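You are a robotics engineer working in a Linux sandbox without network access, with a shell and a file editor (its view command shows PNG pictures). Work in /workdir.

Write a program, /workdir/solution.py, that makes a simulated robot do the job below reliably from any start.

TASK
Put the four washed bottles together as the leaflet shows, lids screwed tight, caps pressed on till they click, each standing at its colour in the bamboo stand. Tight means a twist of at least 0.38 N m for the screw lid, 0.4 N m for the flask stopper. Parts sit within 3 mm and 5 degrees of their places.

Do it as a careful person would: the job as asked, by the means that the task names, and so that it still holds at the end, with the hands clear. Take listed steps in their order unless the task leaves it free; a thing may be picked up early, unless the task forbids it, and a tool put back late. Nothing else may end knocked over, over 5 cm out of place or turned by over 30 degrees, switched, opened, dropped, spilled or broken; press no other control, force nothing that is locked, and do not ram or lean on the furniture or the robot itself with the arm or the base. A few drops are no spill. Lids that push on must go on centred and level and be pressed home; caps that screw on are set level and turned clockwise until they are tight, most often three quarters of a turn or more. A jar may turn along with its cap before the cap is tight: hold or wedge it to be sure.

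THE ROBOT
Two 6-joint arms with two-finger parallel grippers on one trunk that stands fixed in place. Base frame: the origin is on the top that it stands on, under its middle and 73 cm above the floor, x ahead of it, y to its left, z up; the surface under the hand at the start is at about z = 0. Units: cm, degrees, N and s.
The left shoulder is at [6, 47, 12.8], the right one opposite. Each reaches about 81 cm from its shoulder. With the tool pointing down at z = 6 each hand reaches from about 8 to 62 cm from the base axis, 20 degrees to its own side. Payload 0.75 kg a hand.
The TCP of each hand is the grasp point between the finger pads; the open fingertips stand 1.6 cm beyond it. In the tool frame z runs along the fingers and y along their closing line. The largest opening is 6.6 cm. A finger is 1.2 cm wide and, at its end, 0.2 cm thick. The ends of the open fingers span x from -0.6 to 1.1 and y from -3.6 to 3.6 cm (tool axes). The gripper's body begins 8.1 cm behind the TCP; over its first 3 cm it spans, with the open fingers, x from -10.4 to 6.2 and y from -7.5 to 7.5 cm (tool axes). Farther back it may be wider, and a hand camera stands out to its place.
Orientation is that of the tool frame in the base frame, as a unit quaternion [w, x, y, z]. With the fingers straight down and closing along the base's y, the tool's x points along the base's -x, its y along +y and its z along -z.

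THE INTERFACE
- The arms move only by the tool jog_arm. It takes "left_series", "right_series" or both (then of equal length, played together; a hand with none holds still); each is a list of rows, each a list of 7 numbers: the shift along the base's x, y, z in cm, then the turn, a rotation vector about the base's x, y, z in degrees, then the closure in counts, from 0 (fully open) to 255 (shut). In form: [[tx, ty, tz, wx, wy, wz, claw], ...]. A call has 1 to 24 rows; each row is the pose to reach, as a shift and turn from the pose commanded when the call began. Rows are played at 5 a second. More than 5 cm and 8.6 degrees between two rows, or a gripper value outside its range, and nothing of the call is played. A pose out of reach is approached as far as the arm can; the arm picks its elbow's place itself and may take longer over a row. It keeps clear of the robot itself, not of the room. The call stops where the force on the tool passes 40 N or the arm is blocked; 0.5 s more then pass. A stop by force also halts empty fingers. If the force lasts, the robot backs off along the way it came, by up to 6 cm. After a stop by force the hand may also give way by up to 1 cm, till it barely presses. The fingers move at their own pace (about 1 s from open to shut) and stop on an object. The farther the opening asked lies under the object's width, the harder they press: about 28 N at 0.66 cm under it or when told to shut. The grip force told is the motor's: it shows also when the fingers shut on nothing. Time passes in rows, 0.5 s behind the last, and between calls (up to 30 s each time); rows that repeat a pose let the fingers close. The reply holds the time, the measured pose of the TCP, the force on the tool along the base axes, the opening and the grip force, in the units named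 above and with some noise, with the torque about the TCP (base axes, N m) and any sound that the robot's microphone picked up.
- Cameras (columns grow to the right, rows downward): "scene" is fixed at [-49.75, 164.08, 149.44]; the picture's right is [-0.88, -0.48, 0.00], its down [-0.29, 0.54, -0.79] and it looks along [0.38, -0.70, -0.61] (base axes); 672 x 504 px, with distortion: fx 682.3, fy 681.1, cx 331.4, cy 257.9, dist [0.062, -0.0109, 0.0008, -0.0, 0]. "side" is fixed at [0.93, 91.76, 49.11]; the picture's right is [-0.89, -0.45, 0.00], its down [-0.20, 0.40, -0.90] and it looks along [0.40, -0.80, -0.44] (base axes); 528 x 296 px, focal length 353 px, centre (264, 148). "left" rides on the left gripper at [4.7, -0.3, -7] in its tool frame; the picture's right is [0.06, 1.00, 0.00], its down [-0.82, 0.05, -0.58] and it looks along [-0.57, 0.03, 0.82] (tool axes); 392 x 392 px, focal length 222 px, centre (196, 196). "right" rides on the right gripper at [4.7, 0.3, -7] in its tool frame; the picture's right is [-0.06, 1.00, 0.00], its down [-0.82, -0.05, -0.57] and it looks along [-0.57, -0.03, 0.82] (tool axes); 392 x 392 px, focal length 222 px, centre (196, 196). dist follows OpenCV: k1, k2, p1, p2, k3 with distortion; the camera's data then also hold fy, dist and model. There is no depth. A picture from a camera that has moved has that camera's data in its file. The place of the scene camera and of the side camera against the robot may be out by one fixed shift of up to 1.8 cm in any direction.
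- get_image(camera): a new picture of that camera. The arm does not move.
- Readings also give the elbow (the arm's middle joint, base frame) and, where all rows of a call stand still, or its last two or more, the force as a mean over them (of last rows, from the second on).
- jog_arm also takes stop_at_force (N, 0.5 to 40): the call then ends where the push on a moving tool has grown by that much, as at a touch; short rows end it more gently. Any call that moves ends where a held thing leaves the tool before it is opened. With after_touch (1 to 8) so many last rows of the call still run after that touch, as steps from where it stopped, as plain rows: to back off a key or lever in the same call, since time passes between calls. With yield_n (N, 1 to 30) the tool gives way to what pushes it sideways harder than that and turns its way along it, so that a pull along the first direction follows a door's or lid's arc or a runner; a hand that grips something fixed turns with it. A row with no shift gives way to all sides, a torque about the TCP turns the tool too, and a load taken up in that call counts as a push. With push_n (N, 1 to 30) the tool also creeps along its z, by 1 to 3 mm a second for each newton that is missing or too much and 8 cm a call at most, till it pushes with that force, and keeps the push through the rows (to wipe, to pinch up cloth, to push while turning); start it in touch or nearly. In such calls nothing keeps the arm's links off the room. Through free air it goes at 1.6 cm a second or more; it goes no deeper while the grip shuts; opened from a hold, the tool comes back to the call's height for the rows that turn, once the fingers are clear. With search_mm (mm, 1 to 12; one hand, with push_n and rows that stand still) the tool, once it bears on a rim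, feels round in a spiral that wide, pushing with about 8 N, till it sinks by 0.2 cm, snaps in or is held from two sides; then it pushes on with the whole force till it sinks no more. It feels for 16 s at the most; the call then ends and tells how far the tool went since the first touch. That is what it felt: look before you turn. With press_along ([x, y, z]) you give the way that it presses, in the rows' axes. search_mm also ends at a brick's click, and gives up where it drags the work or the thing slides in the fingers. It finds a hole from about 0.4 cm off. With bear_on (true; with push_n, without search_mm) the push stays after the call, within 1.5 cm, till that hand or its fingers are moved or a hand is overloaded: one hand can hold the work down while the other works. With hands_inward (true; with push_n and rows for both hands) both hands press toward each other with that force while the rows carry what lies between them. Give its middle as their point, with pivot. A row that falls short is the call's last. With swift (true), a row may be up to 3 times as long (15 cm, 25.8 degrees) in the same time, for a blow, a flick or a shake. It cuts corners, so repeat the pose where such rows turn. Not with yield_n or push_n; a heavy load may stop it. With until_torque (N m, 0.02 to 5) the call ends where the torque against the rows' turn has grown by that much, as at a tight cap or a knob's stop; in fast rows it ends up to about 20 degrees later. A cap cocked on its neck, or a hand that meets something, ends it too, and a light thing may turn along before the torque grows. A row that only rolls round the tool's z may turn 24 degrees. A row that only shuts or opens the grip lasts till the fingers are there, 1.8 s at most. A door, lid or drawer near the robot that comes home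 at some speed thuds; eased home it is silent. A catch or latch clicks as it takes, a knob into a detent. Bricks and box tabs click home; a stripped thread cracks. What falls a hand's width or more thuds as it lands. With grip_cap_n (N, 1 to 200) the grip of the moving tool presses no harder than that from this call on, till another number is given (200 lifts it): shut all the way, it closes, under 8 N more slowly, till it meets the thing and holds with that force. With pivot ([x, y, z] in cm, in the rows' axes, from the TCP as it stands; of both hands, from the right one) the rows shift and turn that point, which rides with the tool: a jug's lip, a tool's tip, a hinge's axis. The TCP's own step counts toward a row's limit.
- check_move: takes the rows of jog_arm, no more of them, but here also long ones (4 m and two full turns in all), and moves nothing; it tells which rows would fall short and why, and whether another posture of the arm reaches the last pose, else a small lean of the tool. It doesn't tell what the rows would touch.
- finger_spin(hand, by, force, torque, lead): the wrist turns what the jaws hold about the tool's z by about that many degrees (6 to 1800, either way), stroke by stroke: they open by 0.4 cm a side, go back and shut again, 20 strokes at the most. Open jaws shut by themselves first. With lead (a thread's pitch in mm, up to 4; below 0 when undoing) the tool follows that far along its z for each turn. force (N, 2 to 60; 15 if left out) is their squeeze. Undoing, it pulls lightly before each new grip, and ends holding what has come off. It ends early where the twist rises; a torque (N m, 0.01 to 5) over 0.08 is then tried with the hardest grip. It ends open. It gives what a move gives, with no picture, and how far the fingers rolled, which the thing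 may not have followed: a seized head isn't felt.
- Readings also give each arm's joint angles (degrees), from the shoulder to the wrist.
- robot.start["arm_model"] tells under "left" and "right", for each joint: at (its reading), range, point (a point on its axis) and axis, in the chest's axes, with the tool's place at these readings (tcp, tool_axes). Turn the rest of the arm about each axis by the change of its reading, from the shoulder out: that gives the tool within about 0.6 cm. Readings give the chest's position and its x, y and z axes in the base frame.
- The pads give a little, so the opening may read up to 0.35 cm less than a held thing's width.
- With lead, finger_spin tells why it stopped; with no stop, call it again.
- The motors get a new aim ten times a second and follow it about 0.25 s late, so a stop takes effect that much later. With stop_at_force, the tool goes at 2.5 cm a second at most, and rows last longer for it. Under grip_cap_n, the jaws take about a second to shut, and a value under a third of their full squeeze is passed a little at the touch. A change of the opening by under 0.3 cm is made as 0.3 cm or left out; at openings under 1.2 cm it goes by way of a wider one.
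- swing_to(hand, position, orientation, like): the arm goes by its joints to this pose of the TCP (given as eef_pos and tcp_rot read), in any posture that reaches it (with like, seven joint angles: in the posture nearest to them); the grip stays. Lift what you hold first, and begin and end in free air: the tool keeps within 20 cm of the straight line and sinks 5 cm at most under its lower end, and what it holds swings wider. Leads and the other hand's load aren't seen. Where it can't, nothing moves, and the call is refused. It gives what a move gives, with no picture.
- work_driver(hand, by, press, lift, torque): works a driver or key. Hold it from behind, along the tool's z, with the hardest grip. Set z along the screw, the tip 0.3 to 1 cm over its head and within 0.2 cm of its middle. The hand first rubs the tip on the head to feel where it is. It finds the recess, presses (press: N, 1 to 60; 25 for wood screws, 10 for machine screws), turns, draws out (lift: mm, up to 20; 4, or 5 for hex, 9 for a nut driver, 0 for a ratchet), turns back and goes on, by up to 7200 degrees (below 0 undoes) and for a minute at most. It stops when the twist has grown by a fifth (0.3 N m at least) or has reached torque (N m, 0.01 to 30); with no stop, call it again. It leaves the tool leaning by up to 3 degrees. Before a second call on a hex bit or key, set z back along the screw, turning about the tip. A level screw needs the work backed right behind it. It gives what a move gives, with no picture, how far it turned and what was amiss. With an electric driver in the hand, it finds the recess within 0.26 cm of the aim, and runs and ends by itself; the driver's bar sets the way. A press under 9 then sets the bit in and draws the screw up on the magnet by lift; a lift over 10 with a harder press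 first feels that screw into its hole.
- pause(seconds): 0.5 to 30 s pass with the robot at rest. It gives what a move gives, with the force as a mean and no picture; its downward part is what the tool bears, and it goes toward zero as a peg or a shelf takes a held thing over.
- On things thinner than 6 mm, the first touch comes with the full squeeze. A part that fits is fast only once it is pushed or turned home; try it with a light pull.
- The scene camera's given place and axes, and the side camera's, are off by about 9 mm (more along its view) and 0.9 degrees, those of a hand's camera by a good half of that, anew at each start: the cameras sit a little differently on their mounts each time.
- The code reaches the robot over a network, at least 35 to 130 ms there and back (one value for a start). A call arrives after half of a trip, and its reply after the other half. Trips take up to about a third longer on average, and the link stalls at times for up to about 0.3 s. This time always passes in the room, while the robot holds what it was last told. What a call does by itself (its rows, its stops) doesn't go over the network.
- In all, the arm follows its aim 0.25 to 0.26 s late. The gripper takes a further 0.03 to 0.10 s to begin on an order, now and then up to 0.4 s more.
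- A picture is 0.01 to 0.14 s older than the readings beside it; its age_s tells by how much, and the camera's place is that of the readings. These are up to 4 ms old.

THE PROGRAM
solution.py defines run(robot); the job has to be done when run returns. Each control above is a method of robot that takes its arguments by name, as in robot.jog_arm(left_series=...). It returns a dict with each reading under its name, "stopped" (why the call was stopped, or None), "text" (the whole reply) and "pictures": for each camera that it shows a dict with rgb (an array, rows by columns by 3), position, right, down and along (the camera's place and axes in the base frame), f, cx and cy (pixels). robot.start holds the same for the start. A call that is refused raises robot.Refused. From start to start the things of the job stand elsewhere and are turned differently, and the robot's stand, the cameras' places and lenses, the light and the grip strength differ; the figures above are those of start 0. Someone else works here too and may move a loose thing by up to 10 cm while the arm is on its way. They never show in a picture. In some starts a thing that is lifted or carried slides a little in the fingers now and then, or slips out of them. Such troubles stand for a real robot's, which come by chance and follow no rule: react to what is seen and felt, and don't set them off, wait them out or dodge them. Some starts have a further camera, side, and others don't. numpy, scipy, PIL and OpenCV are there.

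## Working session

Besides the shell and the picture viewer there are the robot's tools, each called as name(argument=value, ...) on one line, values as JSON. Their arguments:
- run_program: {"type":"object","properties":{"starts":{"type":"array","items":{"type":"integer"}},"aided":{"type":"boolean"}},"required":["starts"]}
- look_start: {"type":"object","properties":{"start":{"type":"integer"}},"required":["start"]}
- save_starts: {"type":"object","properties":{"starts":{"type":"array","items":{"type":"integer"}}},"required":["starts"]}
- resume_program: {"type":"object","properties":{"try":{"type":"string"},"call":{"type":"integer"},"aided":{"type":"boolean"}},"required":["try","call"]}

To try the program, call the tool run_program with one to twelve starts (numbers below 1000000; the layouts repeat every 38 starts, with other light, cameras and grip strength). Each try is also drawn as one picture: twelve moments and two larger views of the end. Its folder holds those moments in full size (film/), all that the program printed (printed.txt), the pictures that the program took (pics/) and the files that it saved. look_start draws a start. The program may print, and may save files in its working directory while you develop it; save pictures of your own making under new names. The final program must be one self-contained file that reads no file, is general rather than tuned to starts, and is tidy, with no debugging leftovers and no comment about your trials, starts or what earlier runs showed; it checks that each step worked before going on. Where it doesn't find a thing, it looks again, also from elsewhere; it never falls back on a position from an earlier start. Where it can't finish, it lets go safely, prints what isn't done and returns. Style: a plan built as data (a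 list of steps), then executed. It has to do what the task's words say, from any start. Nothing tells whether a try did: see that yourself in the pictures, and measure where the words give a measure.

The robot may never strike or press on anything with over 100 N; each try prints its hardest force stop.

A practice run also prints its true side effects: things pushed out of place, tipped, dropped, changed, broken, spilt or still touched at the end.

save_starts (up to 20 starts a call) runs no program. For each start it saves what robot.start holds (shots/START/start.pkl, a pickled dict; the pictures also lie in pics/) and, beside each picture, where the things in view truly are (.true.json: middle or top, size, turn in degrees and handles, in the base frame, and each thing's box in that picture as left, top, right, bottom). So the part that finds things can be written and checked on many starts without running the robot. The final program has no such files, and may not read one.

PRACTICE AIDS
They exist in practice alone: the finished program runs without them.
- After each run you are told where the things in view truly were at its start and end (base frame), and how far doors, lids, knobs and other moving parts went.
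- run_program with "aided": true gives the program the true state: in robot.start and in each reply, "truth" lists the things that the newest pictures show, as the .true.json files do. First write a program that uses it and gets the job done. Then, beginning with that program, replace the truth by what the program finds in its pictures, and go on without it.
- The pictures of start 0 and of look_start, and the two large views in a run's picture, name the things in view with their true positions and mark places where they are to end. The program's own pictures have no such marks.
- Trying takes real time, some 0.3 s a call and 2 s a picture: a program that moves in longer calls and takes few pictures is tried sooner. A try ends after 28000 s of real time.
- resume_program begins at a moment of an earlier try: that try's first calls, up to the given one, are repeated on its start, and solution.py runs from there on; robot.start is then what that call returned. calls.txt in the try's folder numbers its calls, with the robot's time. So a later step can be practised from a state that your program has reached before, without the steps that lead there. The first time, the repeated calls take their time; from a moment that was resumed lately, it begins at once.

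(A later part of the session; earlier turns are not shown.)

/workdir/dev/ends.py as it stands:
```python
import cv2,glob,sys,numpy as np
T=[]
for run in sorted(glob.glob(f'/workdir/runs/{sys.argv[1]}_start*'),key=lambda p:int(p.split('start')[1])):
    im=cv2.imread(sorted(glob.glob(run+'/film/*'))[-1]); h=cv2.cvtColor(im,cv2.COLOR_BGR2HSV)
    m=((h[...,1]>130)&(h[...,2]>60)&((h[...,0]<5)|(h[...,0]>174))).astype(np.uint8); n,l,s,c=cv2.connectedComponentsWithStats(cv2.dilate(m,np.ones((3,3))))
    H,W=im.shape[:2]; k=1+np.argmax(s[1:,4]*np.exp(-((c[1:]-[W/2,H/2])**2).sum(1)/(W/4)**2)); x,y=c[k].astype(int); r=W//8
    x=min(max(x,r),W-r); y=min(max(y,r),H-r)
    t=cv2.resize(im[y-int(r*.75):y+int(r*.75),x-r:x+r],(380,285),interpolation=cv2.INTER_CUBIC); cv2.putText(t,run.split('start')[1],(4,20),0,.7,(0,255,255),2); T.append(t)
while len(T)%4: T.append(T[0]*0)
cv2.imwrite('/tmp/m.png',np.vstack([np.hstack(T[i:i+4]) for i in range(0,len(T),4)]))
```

```bash
cd /workdir; cat src/00_head.py src/20_things.py; cat dev/wrap.py; cat /tmp/e_main.py; cat dev/off.py; cat dev/pres.py
```

```text
"""Puts the four washed bottles together in the bamboo stand, in the order of the leaflet.

Units are cm, degrees and N. Both hand cameras are calibrated on the things on the table, every
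part is found and measured in their pictures, and each step is checked before the next begins.
"""
import math
import re
from dataclasses import dataclass, field, replace
from itertools import combinations, islice, product

import cv2
import numpy as np
from scipy.sparse import csr_matrix
from scipy.sparse.csgraph import dijkstra
from scipy.spatial.distance import cdist
from scipy.spatial.transform import Rotation


class Trouble(Exception):
    """A step did not go as it should."""


FAULTS = (Trouble, ValueError)  # a fit or a pose that has no solution raises ValueError


# --------------------------------------------------------------------------- the things and their shapes

def ring(radius, height, count, x=0.0, y=0.0):
    """Points and tangents of a level circle."""
    angle = (np.arange(count) + 0.5) * 2 * np.pi / count
    cos, sin = np.cos(angle), np.sin(angle)
    return np.c_[x + radius * cos, y + radius * sin, np.full(count, height)], np.c_[-sin, cos, np.zeros(count)]


def stroke(a, b, count, margin=0.15):
    """Points and tangents of a straight edge."""
    a, b = np.array(a, float), np.array(b, float)
    return a + (b - a) * np.linspace(margin, 1 - margin, count)[:, None], np.tile(unit(b - a), (count, 1))


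def joined(edges):
    return np.vstack([edge[0] for edge in edges]), np.vstack([edge[1] for edge in edges])


class Turned:
    """A solid of revolution: its outer profile and bore as (radius, height), and the circles that show."""

    def __init__(self, outer, bore=(), rings=(), grip=0.0):
        self.outer, self.bore, self.rings = np.array(outer, float), np.array(bore, float), list(rings)
        self.radius, self.height = self.outer.max(0)
        self.grip = grip  # how far down the fingertips reach when they take it
        self.width = self.width_at(grip + 0.4)

    def radius_at(self, height):
        return np.interp(height, self.outer[:, 1] + 1e-6 * np.arange(len(self.outer)), self.outer[:, 0], 0, 0)

    def width_at(self, height):
        """What the fingers meet when the middle of their pads is at this height."""
        return 2 * self.radius_at(np.linspace(height - 0.5, height + 0.6, 20)).max()

    def outline(self, eye, spacing):
        edges = [ring(r, z, int(np.clip(2 * np.pi * r / spacing, 10, 56))) for r, z in self.rings]
        bearing, away = math.atan2(eye[1], eye[0]), math.hypot(eye[0], eye[1])
        for (r0, z0), (r1, z1) in zip(self.outer, self.outer[1:]):
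            if z1 - z0 > max(0.45, 0.7 * abs(r1 - r0)):
                cosine = (r0 + (r1 - r0) / (z1 - z0) * (eye[2] - z0)) / max(away, 1e-6)
                count = int(np.clip((z1 - z0) * away / np.linalg.norm(eye - [0, 0, z0]) / spacing, 1, 14))
                for angle in bearing + np.array([-1, 1]) * math.acos(cosine) if abs(cosine) < 0.97 else ():
                    cos, sin = math.cos(angle), math.sin(angle)
                    edges.append(stroke([r0 * cos, r0 * sin, z0], [r1 * cos, r1 * sin, z1], count, 0.5 / count))
        return joined(edges)

    def hides(self, points, eye, margin):
        """Whether the solid, grown by margin, lies between these points and the eye."""
        ray = eye - points
        square = np.maximum((ray[:, :2] ** 2).sum(1), 1e-9)
        middle = -(points[:, :2] * ray[:, :2]).sum(1) / square
        beyond = (points[:, :2] ** 2).sum(1) - (self.radius + abs(margin)) ** 2
        half = np.sqrt(np.maximum(middle ** 2 - beyond / square, 0))
        rise = np.where(np.abs(ray[:, 2]) < 1e-6, 1e-6, ray[:, 2])
        ends = np.sort(np.c_[(-margin - points[:, 2]) / rise, (self.height + margin - points[:, 2]) / rise], 1)
        first = np.maximum(np.maximum(middle - half, ends[:, 0]), 0)
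        last = np.minimum(np.minimum(middle + half, ends[:, 1]), 1)
        probe = points[:, None] + np.linspace(first, last, 26).T[:, 1:-1, None] * ray[:, None]
        radius, height = np.hypot(probe[..., 0], probe[..., 1]), np.clip(probe[..., 2], 1e-3, self.height - 1e-3)
        solid = radius < np.minimum(self.radius_at(height - 0.02 * (margin < 0)), self.radius_at(height)) + margin
        if len(self.bore) and margin < 0:
            solid &= radius > np.interp(height, self.bore[:, 1], self.bore[:, 0], -1) - margin
        return solid.any(1) & (last > first)


class StandShape:
    """The bamboo stand; x runs along it from the green hole to the yellow one."""
    HALF = np.array([18.5, 4.7])
    radius, height = 19.1, 3.4
    FLOOR, MARK_Y = 0.8, -3.745
    HOLES = {"green": (-13.5, 2.915), "blue": (-4.5, 3.015), "red": (4.5, 3.015), "yellow": (13.5, 2.815)}

    def hole(self, colour):
        return np.array([self.HOLES[colour][0], 0.31, self.FLOOR])

    def outline(self, eye, spacing):
        (length, width), top, edges = self.HALF, self.height, []
        for x, radius in self.HOLES.values():
            edges.append(ring(radius, top, 36, x, 0.31))
            points, tangents = ring(radius, 0.87, 22, x, 0.31)
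            mouth = points + (eye - points) * (top - 0.87) / max(eye[2] - 0.87, 3)
            seen = np.hypot(mouth[:, 0] - x, mouth[:, 1] - 0.31) < radius - 0.5
            edges.append((points[seen], tangents[seen]))
            for way in (-1, 1):
                y = self.MARK_Y + 0.54 * way
                edges.append(stroke((x - 2.195, y, top), (x + 2.195, y, top), 5))
                edges.append(stroke((x + 2.195 * way, -4.285, top), (x + 2.195 * way, -3.205, top), 2, 0.35))
        for way in (-1, 1):
            edges.append(stroke((-length, way * width, top), (length, way * width, top), 26, 0.06))
            edges.append(stroke((way * length, -width, top), (way * length, width, top), 8, 0.2))
        return joined(edges)

    def hides(self, points, eye, margin):
        if margin < 0:
            return np.zeros(len(points), bool)
        part = np.clip((self.height + margin - points[:, 2]) / np.maximum(eye[2] - points[:, 2], 1e-3), 0, 1)
        probe = points[:, None] + (part[:, None] * np.linspace(0, 1, 6))[..., None] * (eye - points)[:, None]
        return (np.abs(probe[..., :2]) < self.HALF + margin).all(-1).any(1) & (part > 0)


def bottle(radius, height, neck, bore):
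    """A bottle with a band round its middle, gripped by its neck."""
    band, shoulder = radius + 0.04, height - 2.28
    return Turned([(radius - 0.2, 0), (radius, 0.2), (radius, 6.9), (band, 6.9), (band, 11.1), (radius, 11.1),
                   (radius, shoulder), (neck, height - 1.65), (neck, height)], [(bore, 0.4), (bore, height)],
                  [(neck, height), (bore, height), (band, 6.9), (band, 11.1), (radius - 0.05, 0.05),
                   (radius - 0.02, shoulder)], grip=height - 1.3)


def basket(radius, height, foot, taper):
    """A tapered cup that hangs by its flange, and is gripped by it."""
    collar, bore, body, flange = radius - 0.26, radius - 0.55, radius - 0.35, height - 1.2
    return Turned([(foot, 0), (body, taper), (body, flange), (radius, flange), (radius, height - 1),
                   (collar, height - 1), (collar, height)], [(foot - 0.3, 0.3), (bore, taper), (bore, height)],
                  [(collar, height), (bore, height), (radius, height - 1), (radius, flange), (foot, 0)],
                  grip=max(flange - 0.7, 0.85))


def plug(radius, height, body, foot):
    """An insert with a flat top, gripped by its knob."""
    flange, top = height - 1.6, height - 1.4
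    return Turned([(foot, 0), (body, 0.6), (body, flange), (radius, flange), (radius, top), (0.6, top), (0.6, height)],
                  (), [(0.57, height - 0.03), (radius, top), (radius, flange), (foot, 0)], grip=height - 1.15)


def lid(radius, height):
    top = height - 1.52
    return Turned([(radius, 0), (radius, top - 0.06), (radius - 0.06, top), (1.11, top), (1.11, height)],
                  [(0.79, 0), (0.79, height)],
                  [(1.11, height), (0.79, height), (radius - 0.02, top - 0.02), (radius, 0)], grip=0.6)


class Cap(Turned):
    """A cylinder with a rounded top edge, of which only the far side shows as an outline."""

    def __init__(self, radius, height, rounding, grip):
        outer = [(radius, 0), (radius, height - rounding), (radius - rounding, height)]
        super().__init__(outer, (), [(radius, 0)], grip)
        self.rounding = rounding

    def outline(self, eye, spacing):
        count = int(np.clip(7 * self.radius / spacing, 12, 56))
        rim, tangents = ring(self.radius - self.rounding, self.height - self.rounding, count)
        normals = unit(np.cross(tangents, eye - rim))
        far = normals[:, 2] > 0
        return joined([super().outline(eye, spacing), ((rim + self.rounding * normals)[far], tangents[far])])


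class Ball(Turned):
    def __init__(self, radius, height):
        angles = np.radians([19, 50, 75, 105, 130, 161])
        outer = np.c_[radius * np.sin(angles), (height / 2 - radius * np.cos(angles)).clip(0, height)]
        super().__init__(outer, grip=0.9)

    def outline(self, eye, spacing):
        middle = self.height / 2 * UP
        away, way = np.linalg.norm(eye - middle), unit(eye - middle)
        across = unit(np.cross(way, [0.01, 0, 1]))
        frame, sunk = np.array([across, np.cross(way, across), way]), self.radius ** 2 / away
        count = int(np.clip(12 / spacing, 12, 48))
        points, tangents = ring(math.sqrt(self.radius ** 2 - sunk ** 2) + 0.01, sunk, count)
        return middle + points @ frame, tangents @ frame


# name: colour, shape
PARTS = {
    "tea flask": ("red", bottle(2.9, 16.5, 2.1, 1.9)),
    "mixer bottle": ("blue", bottle(2.9, 15.0, 2.5, 2.25)),
    "infuser bottle": ("green", bottle(2.8, 16.0, 2.4, 2.15)),
    "filter bottle": ("yellow", bottle(2.7, 17.0, 2.3, 2.05)),
    "fruit basket": ("green", basket(2.35, 9.7, 1.68, 6.5)),
    "filter holder": ("yellow", basket(2.25, 8.2, 1.52, 5.5)),
    "blue lid": ("blue", lid(2.9, 4.4)),
    "green lid": ("green", lid(2.8, 4.6)),
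    "yellow lid": ("yellow", lid(2.7, 4.6)),
    "red cup": ("red", Cap(2.9, 3.5, 0.35, 1.0)),
    "strainer": ("blue", basket(2.45, 2.6, 1.75, 0.6)),
    "blue cap": ("blue", Cap(1.55, 1.9, 0.33, 0.5)),
    "green cap": ("green", Cap(1.55, 1.9, 0.33, 0.5)),
    "yellow cap": ("yellow", Cap(1.55, 1.9, 0.33, 0.5)),
    "stopper": ("black", Cap(2.5, 2.9, 0.15, 0.6)),
    "carbon filter": ("black", plug(1.9, 5.2, 1.5, 1.25)),
    "tea basket": ("plain", basket(2.05, 7.2, 1.35, 4.8)),
    "pip sieve": ("plain", plug(2.1, 2.5, 1.6, 1.38)),
    "wire ball": ("plain", Ball(1.9, 3.6)),
}


@dataclass(eq=False)
class Thing:
    name: str
    colour: str
    shape: object
    at: np.ndarray = None  # the middle of its foot; None until it is found
    axes: np.ndarray = field(default_factory=lambda: np.eye(3))
    base: "Thing" = None  # what it has been put on or into

    def bottle(self):
        """The lowest part of the stack that it belongs to."""
        return self.base.bottle() if self.base and self.base.base else self

    def top(self):
        return self.to_world([0, 0, self.shape.height])

    def middle(self):
        return self.to_world([0, 0, self.shape.height / 2])

    def stands(self):
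        return self.axes[2, 2] > 0.7

    def laid(self, yaw, propped=0):
        """The same thing lying with its middle over the origin, its top towards yaw and raised by some degrees."""
        (radius, height), half, slope = self.shape.outer.T, self.shape.height / 2, np.arange(-15, 45)
        angles = np.radians(slope)
        rises = (np.outer(np.cos(angles), radius) - np.outer(np.sin(angles), height - half)).max(1)
        rest = rises[:31].argmin() + propped
        axes = about(2, yaw) @ about(1, 90 - slope[rest])
        return replace(self, at=rises[rest] * UP - half * axes[:, 2], axes=axes)

    def swings(self, yaw, pitch):
        """The turns, as rows for a fit, that a thing is free to make while it lies."""
        return np.array([[0, 0, 0, 0, 0, yaw], [0, 0, 0, *unit(np.cross(self.axes[:, 2], UP)) * pitch]])

    def to_world(self, points):
        return np.asarray(points) @ self.axes.T + self.at

    def to_own(self, points):
        return (np.asarray(points) - self.at) @ self.axes

    def shift(self, step, pivot):
        """Moves it by a shift and a turn (six numbers) about pivot."""
        turn = spin(step[3:])
        self.at, self.axes = pivot + turn @ (self.at - pivot) + step[:3], turn @ self.axes




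# ---- development wrapper
import sys, pickle as _pk, time as _time, os as _os, traceback as _tb


TRU = False


class Rec:
    def __init__(s, robot, n=0):
        s._r = robot; s.start = robot.start; s.Refused = robot.Refused; s.n = n; s.t = robot.start.get('t', 0); s.truth = None; s.last = robot.start; s.f = open('log.txt', 'w')
    def __getattr__(s, name):
        def call(**k):
            r = getattr(s._r, name)(**k); s.n += 1
            if 'truth' in r:
                s.truth = r['truth']
                if name == 'get_image':
                    with open('truth.txt', 'a') as f: f.write(repr((s.n, [(t['name'], t.get('centre'), t.get('size'), t.get('tilt'), t.get('yaw')) for t in s.truth])) + '\n')
            if 't' in r:
                s.t = r['t']; s.last = r; h = 'right' if 'right_series' in k else 'left'
                extra = [l for l in r['text'].split('\n') if not re.match(r'(t:|left|right|chest|truth)', l) and l.strip()]
                s.f.write(f"{s.n} t{s.t} {name} {h} rows {len(k.get(h + '_series', []))} { {a: b for a, b in k.items() if 'series' not in a} } p {r[h + '_eef_pos']} F {r[h + '_contact_force']} T {r[h + '_torque']} w {r[h + '_gripper_width']} {r['stopped']} {' '.join(extra)[:300]}\n"); s.f.flush()
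                if r['stopped'] or 'heard' in r['text']: print('   !', s.n, str(r['stopped'])[:70], '' if r['stopped'] else ' '.join(extra)[:160], file=_out)
            return r
        return call


def _fmt(w):
    if isinstance(w, np.ndarray): return '[' + ' '.join(f'{x:.2f}' for x in w) + ']'
    if isinstance(w, (float, np.floating)): return f'{w:.2f}'
    return str(w)


def _match(job, probe):
    c = probe.to_world([0, 0, probe.shape.height / 2])
    L = [t for t in job.robot.truth or [] if 'centre' in t and abs(t['size'][2] - probe.shape.height) < .25 and (probe.name == 'stand' or abs(t['size'][0] - 2 * probe.shape.radius) < .25) and np.linalg.norm(t['centre'] - c) < 4]
    return (min(L, key=lambda t: np.linalg.norm(t['centre'] - c)) if L else None), c


def _true(job, probe):
    t, c = _match(job, probe)
    return f"| true {_fmt(t['centre'] - c)} tilt {t['tilt']} yaw {t['yaw']}" if t else ''


def _note(self, *words):
    if words[0] == 'TROUBLE' and not isinstance(words[1], Trouble): print(_tb.format_exc()[-500:])
    if words[0] == 'T': return tru(self, *words[1:]) if TRU else None
    if len(words) > 2 and isinstance(words[-2], Shot):
        shot, probe = words[-2:]; words = words[:-2]
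        im = cv2.resize((255 * np.clip(shot.image[..., ::-1] * .75, 0, 1) ** .8).astype(np.uint8), None, fx=1.5, fy=1.5, interpolation=cv2.INTER_CUBIC)
        others = [] if words[0] == 'held' else [t for t in self.room.things if t.at is not None and t.name != probe.name]
        for u in shot.pixels(visible_outline(shot, probe, others)[0]): cv2.circle(im, tuple(((u + .5) * 1.5).astype(int)), 1, (255, 0, 255), -1)
        _os.makedirs('dbg', exist_ok=True); cv2.imwrite(f'dbg/{self.robot.n:04d}_{words[0]}.jpg', im[::-1, ::-1])
        arm = [a for a in self.arms if a.model is shot.model][0]
        _pk.dump(dict(n=self.robot.n, side=arm.side, q=shot.q, width=shot.width, error=arm.model.error, name=probe.name, held=arm.held and (arm.held.thing.name, arm.held.at, arm.held.axes, arm.held.share),
                      things={t.name: (t.at, t.axes, t.base and t.base.name) for t in self.room.things}, truth=self.robot.truth), open(f'dbg/{self.robot.n:04d}_{words[0]}.pkl', 'wb'))
        words += (_true(self, probe),)
    print(f'{self.robot.n:4d} {self.robot.t:6.1f}', *map(_fmt, words), file=_out, flush=True)


Workplace.note = _note


def dump(job, tag):
    S = dict(n=job.robot.n, arms=[(a.model.error, a.claw, a.lag, a.held and (a.held.thing.name, a.held.at, a.held.axes)) for a in job.arms],
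             things={t.name: (t.at, t.axes, t.base and t.base.name) for t in job.room.things}, room=(job.room.leaflet, job.room.clutter, job.room.span), pos=job.robot.last['left_eef_pos'] + job.robot.last['right_eef_pos'], t=job.robot.t)
    _pk.dump(S, open(f'state_{tag}.pkl', 'wb')); print('== state', tag, 'call', job.robot.n, 'cpu', round(_time.process_time()), file=_out, flush=True)


def restore(job, S):
    T = {t.name: t for t in job.room.things}
    for n, (at, axes, base) in S['things'].items(): T[n].at, T[n].axes, T[n].base = at, axes, base and T[base]
    for a, (e, c, lag, held) in zip(job.arms, S['arms']):
        a.model.error, a.claw, a.lag, a.lag_known = e, c, lag, True
        if held: a.held = Hold(T[held[0]], held[1], held[2], T[held[0]].shape.width)
    job.room.leaflet, job.room.clutter, job.room.span = S['room']


def dev_job(robot, state=None):
    global _out
    _out = open('notes.txt', 'w'); cv2.setNumThreads(1)
    if state:
        S = _pk.load(open(state, 'rb')); robot.start = robot.pause(seconds=.5); job = Job(Rec(robot, S['n'] + 1)); restore(job, S); return job
    return Job(Rec(robot))


def tru(job, arm, part):
    job.robot.get_image(camera=arm.side); out = []
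    for p in (part, part.bottle(), job.stand):
        t, c = _match(job, p); out.append(f"{p.name[:6]} {t['centre']} y{t['yaw']:.0f} t{t['tilt']}" if t else '-')
    job.note('  t', ' | '.join(out))


def dev_run(robot, state=None, first=0, last=99):
    job = dev_job(robot, state); tag = 'b' if state else ''
    try:
        if not state: job.survey(); dump(job, '00')
        for i, step in list(enumerate(PLAN))[first:last]:
            job.note('STEP', step.part); job.carry_out(step); dump(job, f'{i + 1:02d}' + tag)
        if last == 99: job.finish(); print('ALL DONE', job.robot.n, round(job.robot.t), 'cpu', round(_time.process_time()))
    except Exception: print(job.robot.n, _tb.format_exc()[-(60 if isinstance(sys.exc_info()[1], Trouble) else 400):]); dump(job, 'x'); [job.robot.get_image(camera=c) for c in ('left', 'right', 'scene')]
def run(robot): dev_run(robot)
from lib import *
class FR:
    def __init__(s):
        s.start=pickle.load(open(glob.glob('/workdir/shots/*/start.pkl')[0],'rb'))
def job_at(run,state='x',dbg=None):
    job=Job(FR()); S=pickle.load(open(f'/workdir/runs/{run}/state_{state}.pkl','rb'))
    T={t.name:t for t in job.room.things}
    for n,(at,axes,base) in S['things'].items(): T[n].at,T[n].axes,T[n].base=at,axes,base and T[base]
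    for a,(e,c,lag,held) in zip(job.arms,S['arms']):
        a.model.error=e; a.q=job.polar(a,*PARKED)
        if held: a.held=Hold(T[held[0]],held[1],held[2],T[held[0]].shape.width)
    job.room.leaflet,job.room.clutter,job.room.span=S['room']
    if dbg:
        D=pickle.load(open(sorted(glob.glob(f'/workdir/runs/{run}/dbg/*.pkl'))[-1] if dbg=='last' else f'/workdir/runs/{run}/dbg/{dbg}.pkl','rb'))
        a=[a for a in job.arms if a.side==D['side']][0]; a.q,a.width=D['q'],D['width']; job.arm=a
    return job
def pic_of(run,n):
    calls=[int(l.split()[0]) for l in open(run+'/calls.txt') if 'get_image' in l]; P=sorted(glob.glob(run+'/pics/*.png'),key=lambda p:int(os.path.basename(p).split('_')[0]))
    return P[len(P)-len(calls)+calls.index(n)]
def shot_of(run,tag):
    D=pickle.load(open(f'{run}/dbg/{tag}.pkl','rb')); p=pic_of(run,D['n']); pic=json.load(open(p[:-3]+'json')); pic['rgb']=cv2.imread(p)[...,::-1].copy()
    job=Job(FR()); T={t.name:t for t in job.room.things}
    for n,(at,axes,base) in D['things'].items(): T[n].at,T[n].axes,T[n].base=at,axes,base and T[base]
    a=[a for a in job.arms if a.side==D['side']][0]; a.q,a.width,a.model.error=D['q'],D['width'],D['error']
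    if D['held']: a.held=Hold(T[D["held"][0]],*D["held"][1:3],T[D["held"][0]].shape.width,D["held"][3])
    job.arm=a
    return job,Shot(a,pic),T[D['name']],D
def shot_at(run,n,job,width=6.6):
    p=pic_of(run,n); pic=json.load(open(p[:-3]+'json')); pic['rgb']=cv2.imread(p)[...,::-1].copy()
    a=job.arms[0 if 'left' in os.path.basename(p) else 1]; A=np.c_[pic['right'],pic['down'],pic['along']]@a.model.lens_axes.T
    a.q=inverse(a.side,np.array(pic['position'])-A@a.model.lens,A); a.width=width
    return Shot(a,pic)
def overlay(shot,things,others=()):
    im=cv2.resize((255*np.clip(shot.image[...,::-1]*.75,0,1)**.8).astype(np.uint8),None,fx=1.5,fy=1.5,interpolation=cv2.INTER_CUBIC)
    for t in things:
        for u in shot.pixels(visible_outline(shot,t,list(others))[0]): cv2.circle(im,tuple(((u+.5)*1.5).astype(int)),1,(255,0,255),-1)
    return im[::-1,::-1]
import sys,glob,re,numpy as np,collections
def rows(*tags):
  for run in sorted(sum([glob.glob(f'/workdir/runs/{a}_start*') for a in tags],[])):
    L=[l.split('|')[0].replace('[',' ').replace(']',' ').split() for l in open(run+'/notes.txt')]
    L=[l for l in L if len(l)>2 and l[0].isdigit()]
    for i,l in enumerate(L):
        if l[2]=='lower' and L[i-1][2]=='measure' and L[i-2][2]=='held':
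            k=0
            while L[i+k][2]=='lower': k+=1
            a,b=L[i-3],L[i-1]
            if a[2]!='measure': continue
            yield dict(run=run,part=' '.join(l[3:-6]),mark=' '.join(a[3:-6]),n=int(a[0]),n2=int(b[0]),d=np.array(a[-6:-3],float),q=np.array(a[-3:],float),d2=np.array(b[-6:-3],float),q2=np.array(b[-3:],float),lowers=k)
if __name__=='__main__':
    R=list(rows(*sys.argv[1:])); G=collections.defaultdict(list)
    for r in R: G[r['part'],r['mark']].append(r)
    for k,v in G.items():
        d=[np.hypot(*r['d'][:2]) for r in v]
        print(k,len(v),'jump %.2f %.2f'%(np.median(d),max(d)),'count %d %d'%(min(r['q'][1] for r in v),np.median([r['q'][1] for r in v])),'lowers',sorted(r['lowers'] for r in v)[-4:])
    for r in R:
        if np.hypot(*r['d'][:2])>.45 or r['lowers']>4: print(r['run'][14:],r['n'],r['part'],'/',r['mark'],r['d'],r['q'],r['d2'],r['lowers'])
```

```bash
cd /workdir; cat src/40_arm.py; python3 dev/pres.py 035 037 039; grep -n "" runs/039_start79/notes.txt | sed -n '/== state 12/,$p' | cut -c1-200 | head -40
```

```text
# --------------------------------------------------------------------------- driving an arm

class Arm:
    """One arm: its readings, and moves that allow for the friction in its soft joints."""

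    def __init__(self, robot, side):
        self.robot, self.side, self.model = robot, side, Model(side)
        self.claw, self.held, self.heard = 0, None, set()
        self.read(robot.start)
        self.lag, self.lag_known = self.band(self.q, 0), False

    def read(self, reply):
        """Takes the readings of a reply; the joints are sharpened by the finer reading of the TCP."""
        def value(name):
            return np.array(reply[f"{self.side}_{name}"], float)

        told, rot = np.delete(value("joint angles"), 2), value("tcp_rot")
        weight = 1 / np.repeat([0.015, 0.08], 3)
        tcp, axes, slope = slopes(lambda q: forward(self.side, q), told)
        miss = difference(value("eef_pos"), Rotation.from_quat(np.roll(rot, -1)).as_matrix(), tcp, axes) * weight
        slope = slope * weight[:, None]
        self.q = told + np.linalg.solve(slope.T @ slope + np.eye(6) / 0.035 ** 2, slope.T @ miss)
        self.width, self.force, self.torque = float(value("gripper_width")), value("contact_force"), value("torque")
        self.stopped = reply.get("stopped")
        self.heard.update(re.findall("[a-z]+", " ".join(re.findall("heard:(.*)", reply.get("text", "")))))

    def pose(self):
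        return self.model.tool(self.q)[:2]

    def point(self, local):
        """Where a point of the tool frame is now."""
        tcp, axes = self.pose()
        return tcp + axes @ local

    def has_lost(self):
        return self.held is not None and self.width < self.held.width - 0.8

    def band(self, q, way):
        """By how much the command must lead each joint that moves this way (-1 to 1)."""
        lever = np.linalg.norm((forward(self.side, q)[3] - SHOULDER[self.side])[:2])
        middle = np.array([0, -0.027 * lever, -0.3, 0, -0.14, 0.05])
        return middle + way * np.array([0.18, 0.4 + 0.015 * lever, 0.45, 0.2, 0.28, 0.2])

    def play(self, path, **options):
        """Sends up to 24 joint vectors as the rows of one call. True if it ran to its end."""
        start, way, last = self.q, np.zeros(6), self.q
        origin, origin_axes = forward(self.side, start + self.lag)[:2]
        rows, at, at_axes = [], origin, origin_axes
        for q in path:
            way, last = np.clip(way + (q - last) / np.array([.2, .1, .12, .3, .3, .3]), -1, 1), q
            aim = q + self.band(q, way)
            tcp, axes = forward(self.side, aim)[:2]
            step = difference(tcp, axes, at, at_axes)
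            pieces = int(max(np.linalg.norm(step[:3]) / 4.9, np.linalg.norm(step[3:]) / 8.4)) + 1
            for part in np.arange(1, pieces + 1) / pieces:
                rows.append(difference(at + step[:3] * part, spin(step[3:] * part) @ at_axes, origin, origin_axes))
            at, at_axes = tcp, axes
        self.jog(rows[:24], **options)
        if self.stopped or options or len(rows) > 24:
            self.forget_lag(start)
        else:
            self.learn_lag(aim - self.q, way, start)
        return not self.stopped

    def jog(self, rows, **options):
        series = [[float(x) for x in row] + [int(self.claw)] for row in rows]
        try:
            self.read(self.robot.jog_arm(**{self.side + "_series": series}, **options))
        except self.robot.Refused as refusal:
            raise Trouble(f"a move of the {self.side} arm was refused: {refusal}") from refusal

    def forget_lag(self, start):
        self.lag, self.lag_known = self.band(self.q, np.clip((self.q - start) / 0.5, -1, 1) * 0.5), False

    def learn_lag(self, lag, way, start):
        moved = (np.abs(way) > 0.9) & (np.abs(self.q - start) > 0.15)
        far = np.abs(self.q - start).max() > 15 or not self.lag_known
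        usual = self.band(self.q, way)
        gain = np.where(moved, 0.8 if far else np.array([.4, .8, .5, .4, .4, .4]), np.array([.3, 0, 0, .3, .3, .3]))
        self.lag = np.clip(lag + gain * (usual - lag), self.band(self.q, -1) - 0.15, self.band(self.q, 1) + 0.15)
        self.lag_known = True

    def follow(self, corners, pace=3.4):
        """Goes by straight lines in joint space through these corners, easing in and out."""
        knots = np.vstack([self.q, *corners])
        dense = np.vstack([np.linspace(a, b, 25)[:-1] for a, b in zip(knots, knots[1:])] + [knots[-1]])
        tcp, axes = forward(self.side, dense)[:2]
        turned = np.linalg.norm(spin_of(axes[1:] @ np.swapaxes(axes[:-1], 1, 2)), axis=1)
        cost = np.max([np.linalg.norm(np.diff(tcp, axis=0), axis=1) / pace, turned / (2.1 * pace),
                       np.abs(np.diff(dense, axis=0)).max(1) / (2.6 * pace)], axis=0)
        along = np.r_[0, np.cumsum(cost)]
        ease = min(1.5, along[-1])
        count = int(math.ceil(along[-1] + ease + 1e-6))
        speed = np.minimum(np.minimum(np.arange(1, count + 1), np.arange(count, 0, -1)) / 2.5, 1)
        marks = np.cumsum(speed) / speed.sum() * along[-1]
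        path = np.stack([np.interp(marks, along, dense[:, j]) for j in range(6)], 1)
        return all(self.play(piece) for piece in np.array_split(path, math.ceil(count / 21)))

    def reach(self, point, goal, axes, pace=2.5):
        """Takes a point of the tool frame along a straight line to goal."""
        tcp, now = self.pose()
        at, q, corners = tcp + now @ point, self.q, []
        turn = spin_of(axes @ now.T)
        count = int(max(np.linalg.norm(goal - at) / 3, np.linalg.norm(turn) / 15)) + 1
        for part in np.arange(1, count + 1) / count:
            q = self.model.refine(q, point, at + (goal - at) * part, spin(turn * part) @ now)
            corners.append(q)
        return self.follow(corners, pace)

    def settle(self, point, goal, axes, within=0.08, height=0.15, tries=7):
        """Corrects until a point of the tool frame is at goal; the last bit is left to the wrist."""
        for _ in range(tries):
            tcp, now = self.pose()
            miss = difference(goal, axes, tcp + now @ point, now)
            side, level = np.linalg.norm(miss[:2]), np.linalg.norm(miss[3:5])
            if side < within and abs(miss[2]) < height and level < 1.0:
                return True
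            if side < 0.25 and abs(miss[2]) < height and level < 0.7:
                def pose_of(q):
                    at, tool = self.model.tool(q)[:2]
                    return at + tool @ point, tool

                slope = slopes(pose_of, self.q)[2][:2, 3:5]
                q = self.q.copy()
                q[3:5] += np.linalg.solve(slope.T @ slope + 0.002 * np.eye(2), slope.T @ miss[:2])
            else:
                q = self.model.refine(self.q, point, goal, axes)
            if not self.play([q]):
                break
        return False

    def set_width(self, width, **options):
        self.claw = int(round(255 * (1 - np.clip(width, 0, OPEN) / OPEN)))
        self.jog([np.zeros(6)], **options)
('infuser bottle', 'stand') 25 jump 0.03 0.13 count 35 159 lowers [2, 2, 2, 2]
('mixer bottle', 'stand') 22 jump 0.04 0.15 count 55 75 lowers [2, 2, 3, 3]
('tea flask', 'stand') 22 jump 0.07 0.25 count 31 91 lowers [2, 2, 2, 2]
('filter bottle', 'stand') 25 jump 0.08 0.21 count 74 91 lowers [2, 2, 2, 2]
('filter holder', 'filter bottle') 25 jump 0.14 0.30 count 39 56 lowers [2, 2, 2, 2]
('tea basket', 'tea flask') 25 jump 0.14 0.42 count 48 62 lowers [2, 2, 2, 2]
('wire ball', 'mixer bottle') 25 jump 0.12 0.27 count 42 80 lowers [1, 1, 1, 1]
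('fruit basket', 'infuser bottle') 25 jump 0.18 0.32 count 42 54 lowers [2, 2, 2, 2]
('carbon filter', 'filter holder') 25 jump 0.13 0.34 count 58 71 lowers [2, 2, 2, 2]
('strainer', 'mixer bottle') 25 jump 0.16 0.32 count 60 77 lowers [1, 1, 1, 1]
('pip sieve', 'fruit basket') 25 jump 0.14 0.38 count 44 60 lowers [1, 1, 1, 1]
('yellow lid', 'carbon filter') 7 jump 0.14 0.30 count 35 45 lowers [1, 1, 1, 4]
('stopper', 'tea flask') 24 jump 0.06 0.36 count 34 51 lowers [1, 1, 1, 1]
('blue lid', 'mixer bottle') 22 jump 0.07 0.27 count 26 44 lowers [1, 1, 1, 1]
('green lid', 'infuser bottle') 17 jump 0.20 0.87 count 31 48 lowers [1, 1, 1, 2]
('yellow cap', 'yellow lid') 23 jump 0.19 0.50 count 57 67 lowers [3, 4, 5, 7]
('red cup', 'stopper') 23 jump 0.16 0.32 count 31 49 lowers [2, 2, 2, 2]
('blue cap', 'blue lid') 24 jump 0.11 0.38 count 46 64 lowers [3, 4, 11, 15]
('green cap', 'green lid') 23 jump 0.13 0.32 count 49 60 lowers [3, 3, 3, 5]
('tea flask', 'mixer bottle') 3 jump 0.08 0.17 count 22 25 lowers [2, 2, 2]
('yellow lid', 'filter bottle') 18 jump 0.12 0.86 count 24 37 lowers [1, 1, 1, 15]
('mixer bottle', 'infuser bottle') 3 jump 0.14 0.29 count 43 78 lowers [2, 2, 2]
('green lid', 'pip sieve') 7 jump 0.34 0.44 count 35 58 lowers [1, 1, 3, 15]
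('blue lid', 'strainer') 1 jump 0.09 0.09 count 56 56 lowers [1]
035_start55 924 yellow cap / yellow lid [-0.49 -0.1  -0.06] [ 0.53 82.12  0.73] [-0.04  0.04  0.02] 7
035_start58 778 yellow cap / yellow lid [-0.24 -0.15  0.03] [ 0.49 77.27  0.59] [ 0.01  0.03 -0.1 ] 5
035_start60 673 green lid / infuser bottle [-0.74 -0.45  0.05] [ 0.46 54.21  0.63] [0.01 0.01 0.12] 1
035_start60 902 green cap / green lid [ 0.2   0.09 -0.11] [ 0.39 71.07  0.61] [ 0.01 -0.02 -0.03] 5
037_start73 649 green lid / pip sieve [-0.13  0.14  0.11] [ 0.37 64.29  0.7 ] [ 0.1  -0.05  0.05] 15
037_start73 903 blue cap / blue lid [-0.16 -0.14  0.02] [ 0.53 61.36  0.64] [-0.05 -0.01 -0.01] 11
037_start76 886 blue cap / blue lid [ 0.04 -0.13 -0.06] [ 0.49 73.17  0.64] [-0.04  0.03  0.01] 15
039_start79 357 yellow lid / filter bottle [ 0.65 -0.57  0.02] [ 0.51 31.63  0.75] [ 0.05 -0.07  0.12] 15
202:== state 12 call 343 cpu 23
203: 343  419.8 STEP yellow lid
204: 343  419.8 plan yellow lid 0.16 left 8.00 None
205: 346  424.4 measure yellow lid [0.05 0.00 0.03] 0.61 114.93 0.79 
206: 352  429.4 measure yellow lid [0.03 -0.01 0.04] 0.47 91.95 0.56 
207: 353  431.3 gripped yellow lid 5.26 5.40 [-0.09 0.00 -0.12]
208: 355  432.7 held yellow lid [-0.09 0.00 0.03] [0.09 0.58 -0.01] 0.70 
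209: 357  436.5 held yellow lid [0.01 -0.01 0.00] [0.11 0.21 -0.02] 0.67 
210: 357  436.5 measure filter bottle [0.65 -0.57 0.02] 0.51 31.63 0.75 | true [-0.32 0.59 -0.02] tilt 0 yaw -27.0
211: 360  439.4 held yellow lid [0.15 0.00 -0.02] [-0.76 4.22 0.12] 0.40 
212: 360  439.4 measure filter bottle [0.05 -0.07 0.12] 0.31 23.76 0.38 | true [-0.27 0.56 -0.14] tilt 1 yaw -27.0
213: 366  445.0 lower yellow lid [0.23 -0.32 0.77] [2.50 -2.10 16.30]
214: 370  449.1 lower yellow lid [0.42 -0.30 0.78] [3.00 -3.50 17.30]
215: 375  454.0 lower yellow lid [0.34 -0.29 0.73] [2.20 -3.00 13.80]
216: 378  457.4 lower yellow lid [0.29 -0.25 0.76] [3.30 -2.80 18.00]
217: 383  462.2 lower yellow lid [0.10 -0.03 0.67] [4.00 -3.20 16.00]
218: 387  466.3 lower yellow lid [0.28 -0.29 0.73] [3.20 -3.90 15.80]
219: 391  470.4 lower yellow lid [0.23 -0.24 0.71] [3.00 -2.60 16.10]
220: 395  474.5 lower yellow lid [0.29 -0.11 0.71] [0.80 -1.30 13.00]
221: 399  479.0 lower yellow lid [0.26 -0.16 0.65] [3.20 -1.90 17.00]
222: 402  482.6 lower yellow lid [0.11 -0.21 0.68] [3.90 -2.90 18.50]
223: 408  488.2 lower yellow lid [0.34 -0.27 0.60] [2.30 -1.20 16.20]
224: 412  492.3 lower yellow lid [0.16 -0.11 1.22] [3.70 -4.20 10.20]
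225: 416  496.5 lower yellow lid [0.14 -0.36 0.60] [2.70 -2.30 15.90]
226: 421  501.5 lower yellow lid [0.30 -0.15 0.96] [2.90 -2.90 16.40]
227: 426  506.6 lower yellow lid [0.31 -0.24 0.54] [3.60 -3.60 11.40]
228: 427  507.6 set on [-0.32 0.28 -0.40]
229: 430  510.1 measure filter bottle [-0.02 0.02 0.00] 0.44 28.70 0.50 | true [-0.34 0.64 -0.14] tilt 0 yaw -28.0
230: 430  510.1 inspect yellow lid [0.13 -0.16 0.14] 2.47 0.13 0.27 
231: 432  512.1 measure filter bottle [0.00 0.00 0.00] 0.00 0.00 0.00 | true [-0.34 0.64 -0.14] tilt 0 yaw -28.0
232: 432  512.1 inspect yellow lid [0.27 -0.33 0.05] 0.36 0.20 0.23 
233: 434  514.2 measure filter bottle [0.00 0.00 0.00] 0.00 0.00 0.00 | true [-0.34 0.64 -0.14] tilt 0 yaw -28.0
234: 434  514.2 inspect yellow lid [0.11 -0.20 -0.01] 0.57 0.17 0.19 
235: 436  517.4 measure filter bottle [0.00 0.00 0.00] 0.00 0.00 0.00 | true [-0.34 0.64 -0.14] tilt 0 yaw -28.0
236: 436  517.4 inspect yellow lid [0.22 -0.27 0.18] 0.40 0.16 0.19 
237: 438  519.7 search yellow lid [47.90 8.04 0.00] [0.00 0.00 1.00] 0.12
238: 440  522.2 search yellow lid [47.62 7.93 0.00] [0.00 0.00 1.00] 0.11
239: 442  525.8 search yellow lid [43.04 4.84 0.00] [0.00 0.00 1.00] 0.22
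240: 445  534.2 search yellow lid [43.04 4.84 0.00] [0.00 0.00 1.00] 0.22
241: 447  537.2 search yellow lid [43.04 4.84 0.00] [0.00 0.00 1.00] 0.21
```

```bash
cd /workdir; python3 dev/ends.py 038; ls runs/039_start79/dbg | sed -n '/035/,/038/p' | head -20
```

```text
0352_measure.jpg
0352_measure.pkl
0355_held.jpg
0355_held.pkl
0357_held.jpg
0357_held.pkl
0357_measure.jpg
0357_measure.pkl
0360_held.jpg
0360_held.pkl
0360_measure.jpg
0360_measure.pkl
0430_inspect.jpg
0430_inspect.pkl
0430_measure.jpg
0430_measure.pkl
0432_inspect.jpg
0432_inspect.pkl
0432_measure.jpg
0432_measure.pkl
```

View /tmp/m.png

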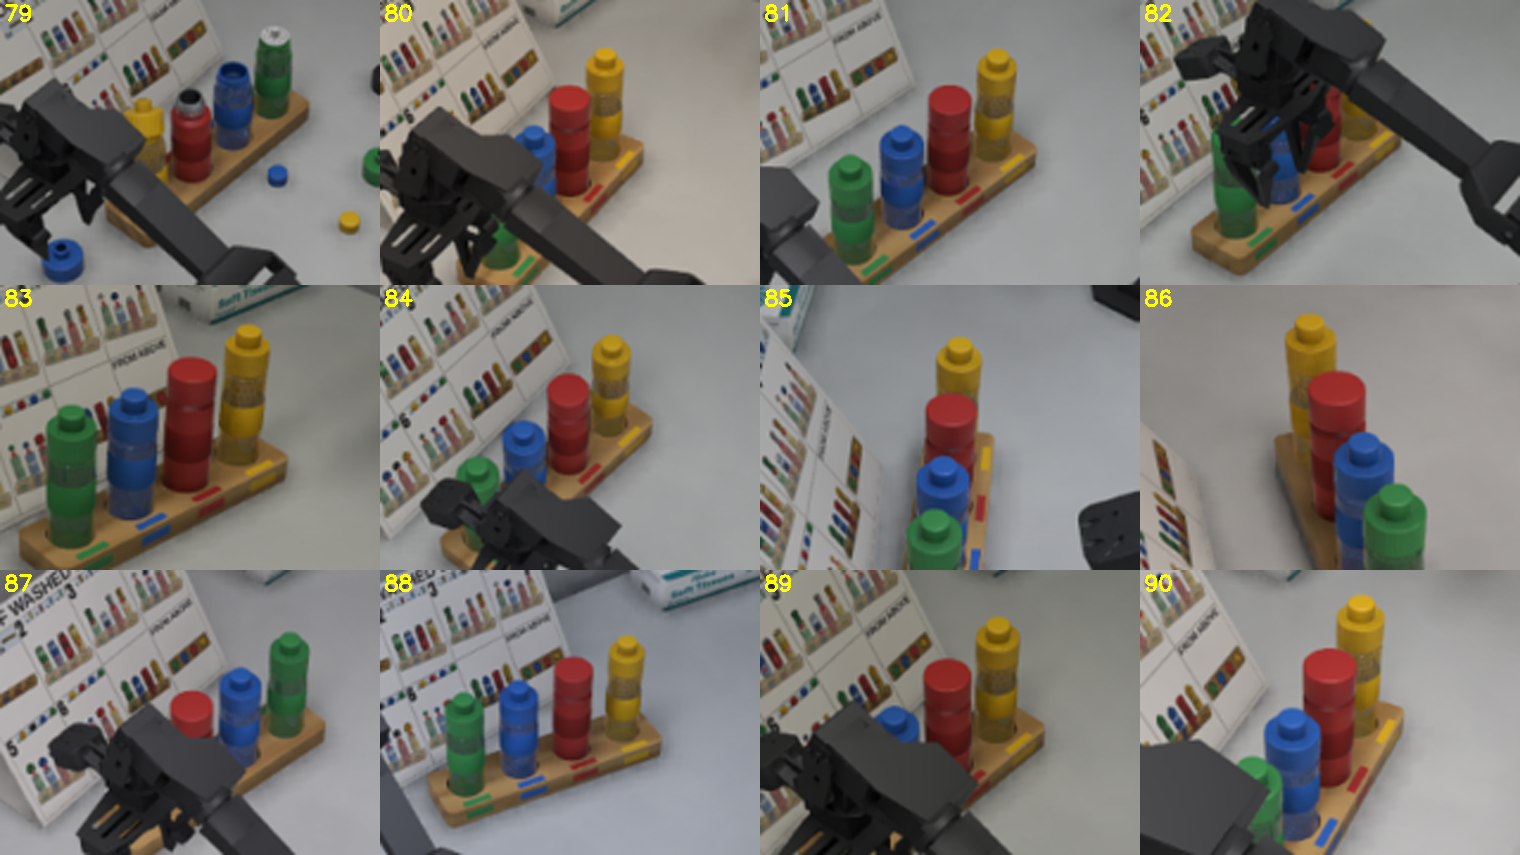

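```bash
cd /workdir; python3 - <<'E'
import cv2,numpy as np
ims=[cv2.imread(p) for p in ['runs/039_start79/dbg/0357_measure.jpg','runs/039_start79/dbg/0360_measure.jpg','runs/035_start60/dbg/0673_measure.jpg']]
cv2.imwrite('/tmp/m.png',np.hstack(ims))
E
```

```text
(no output)
```

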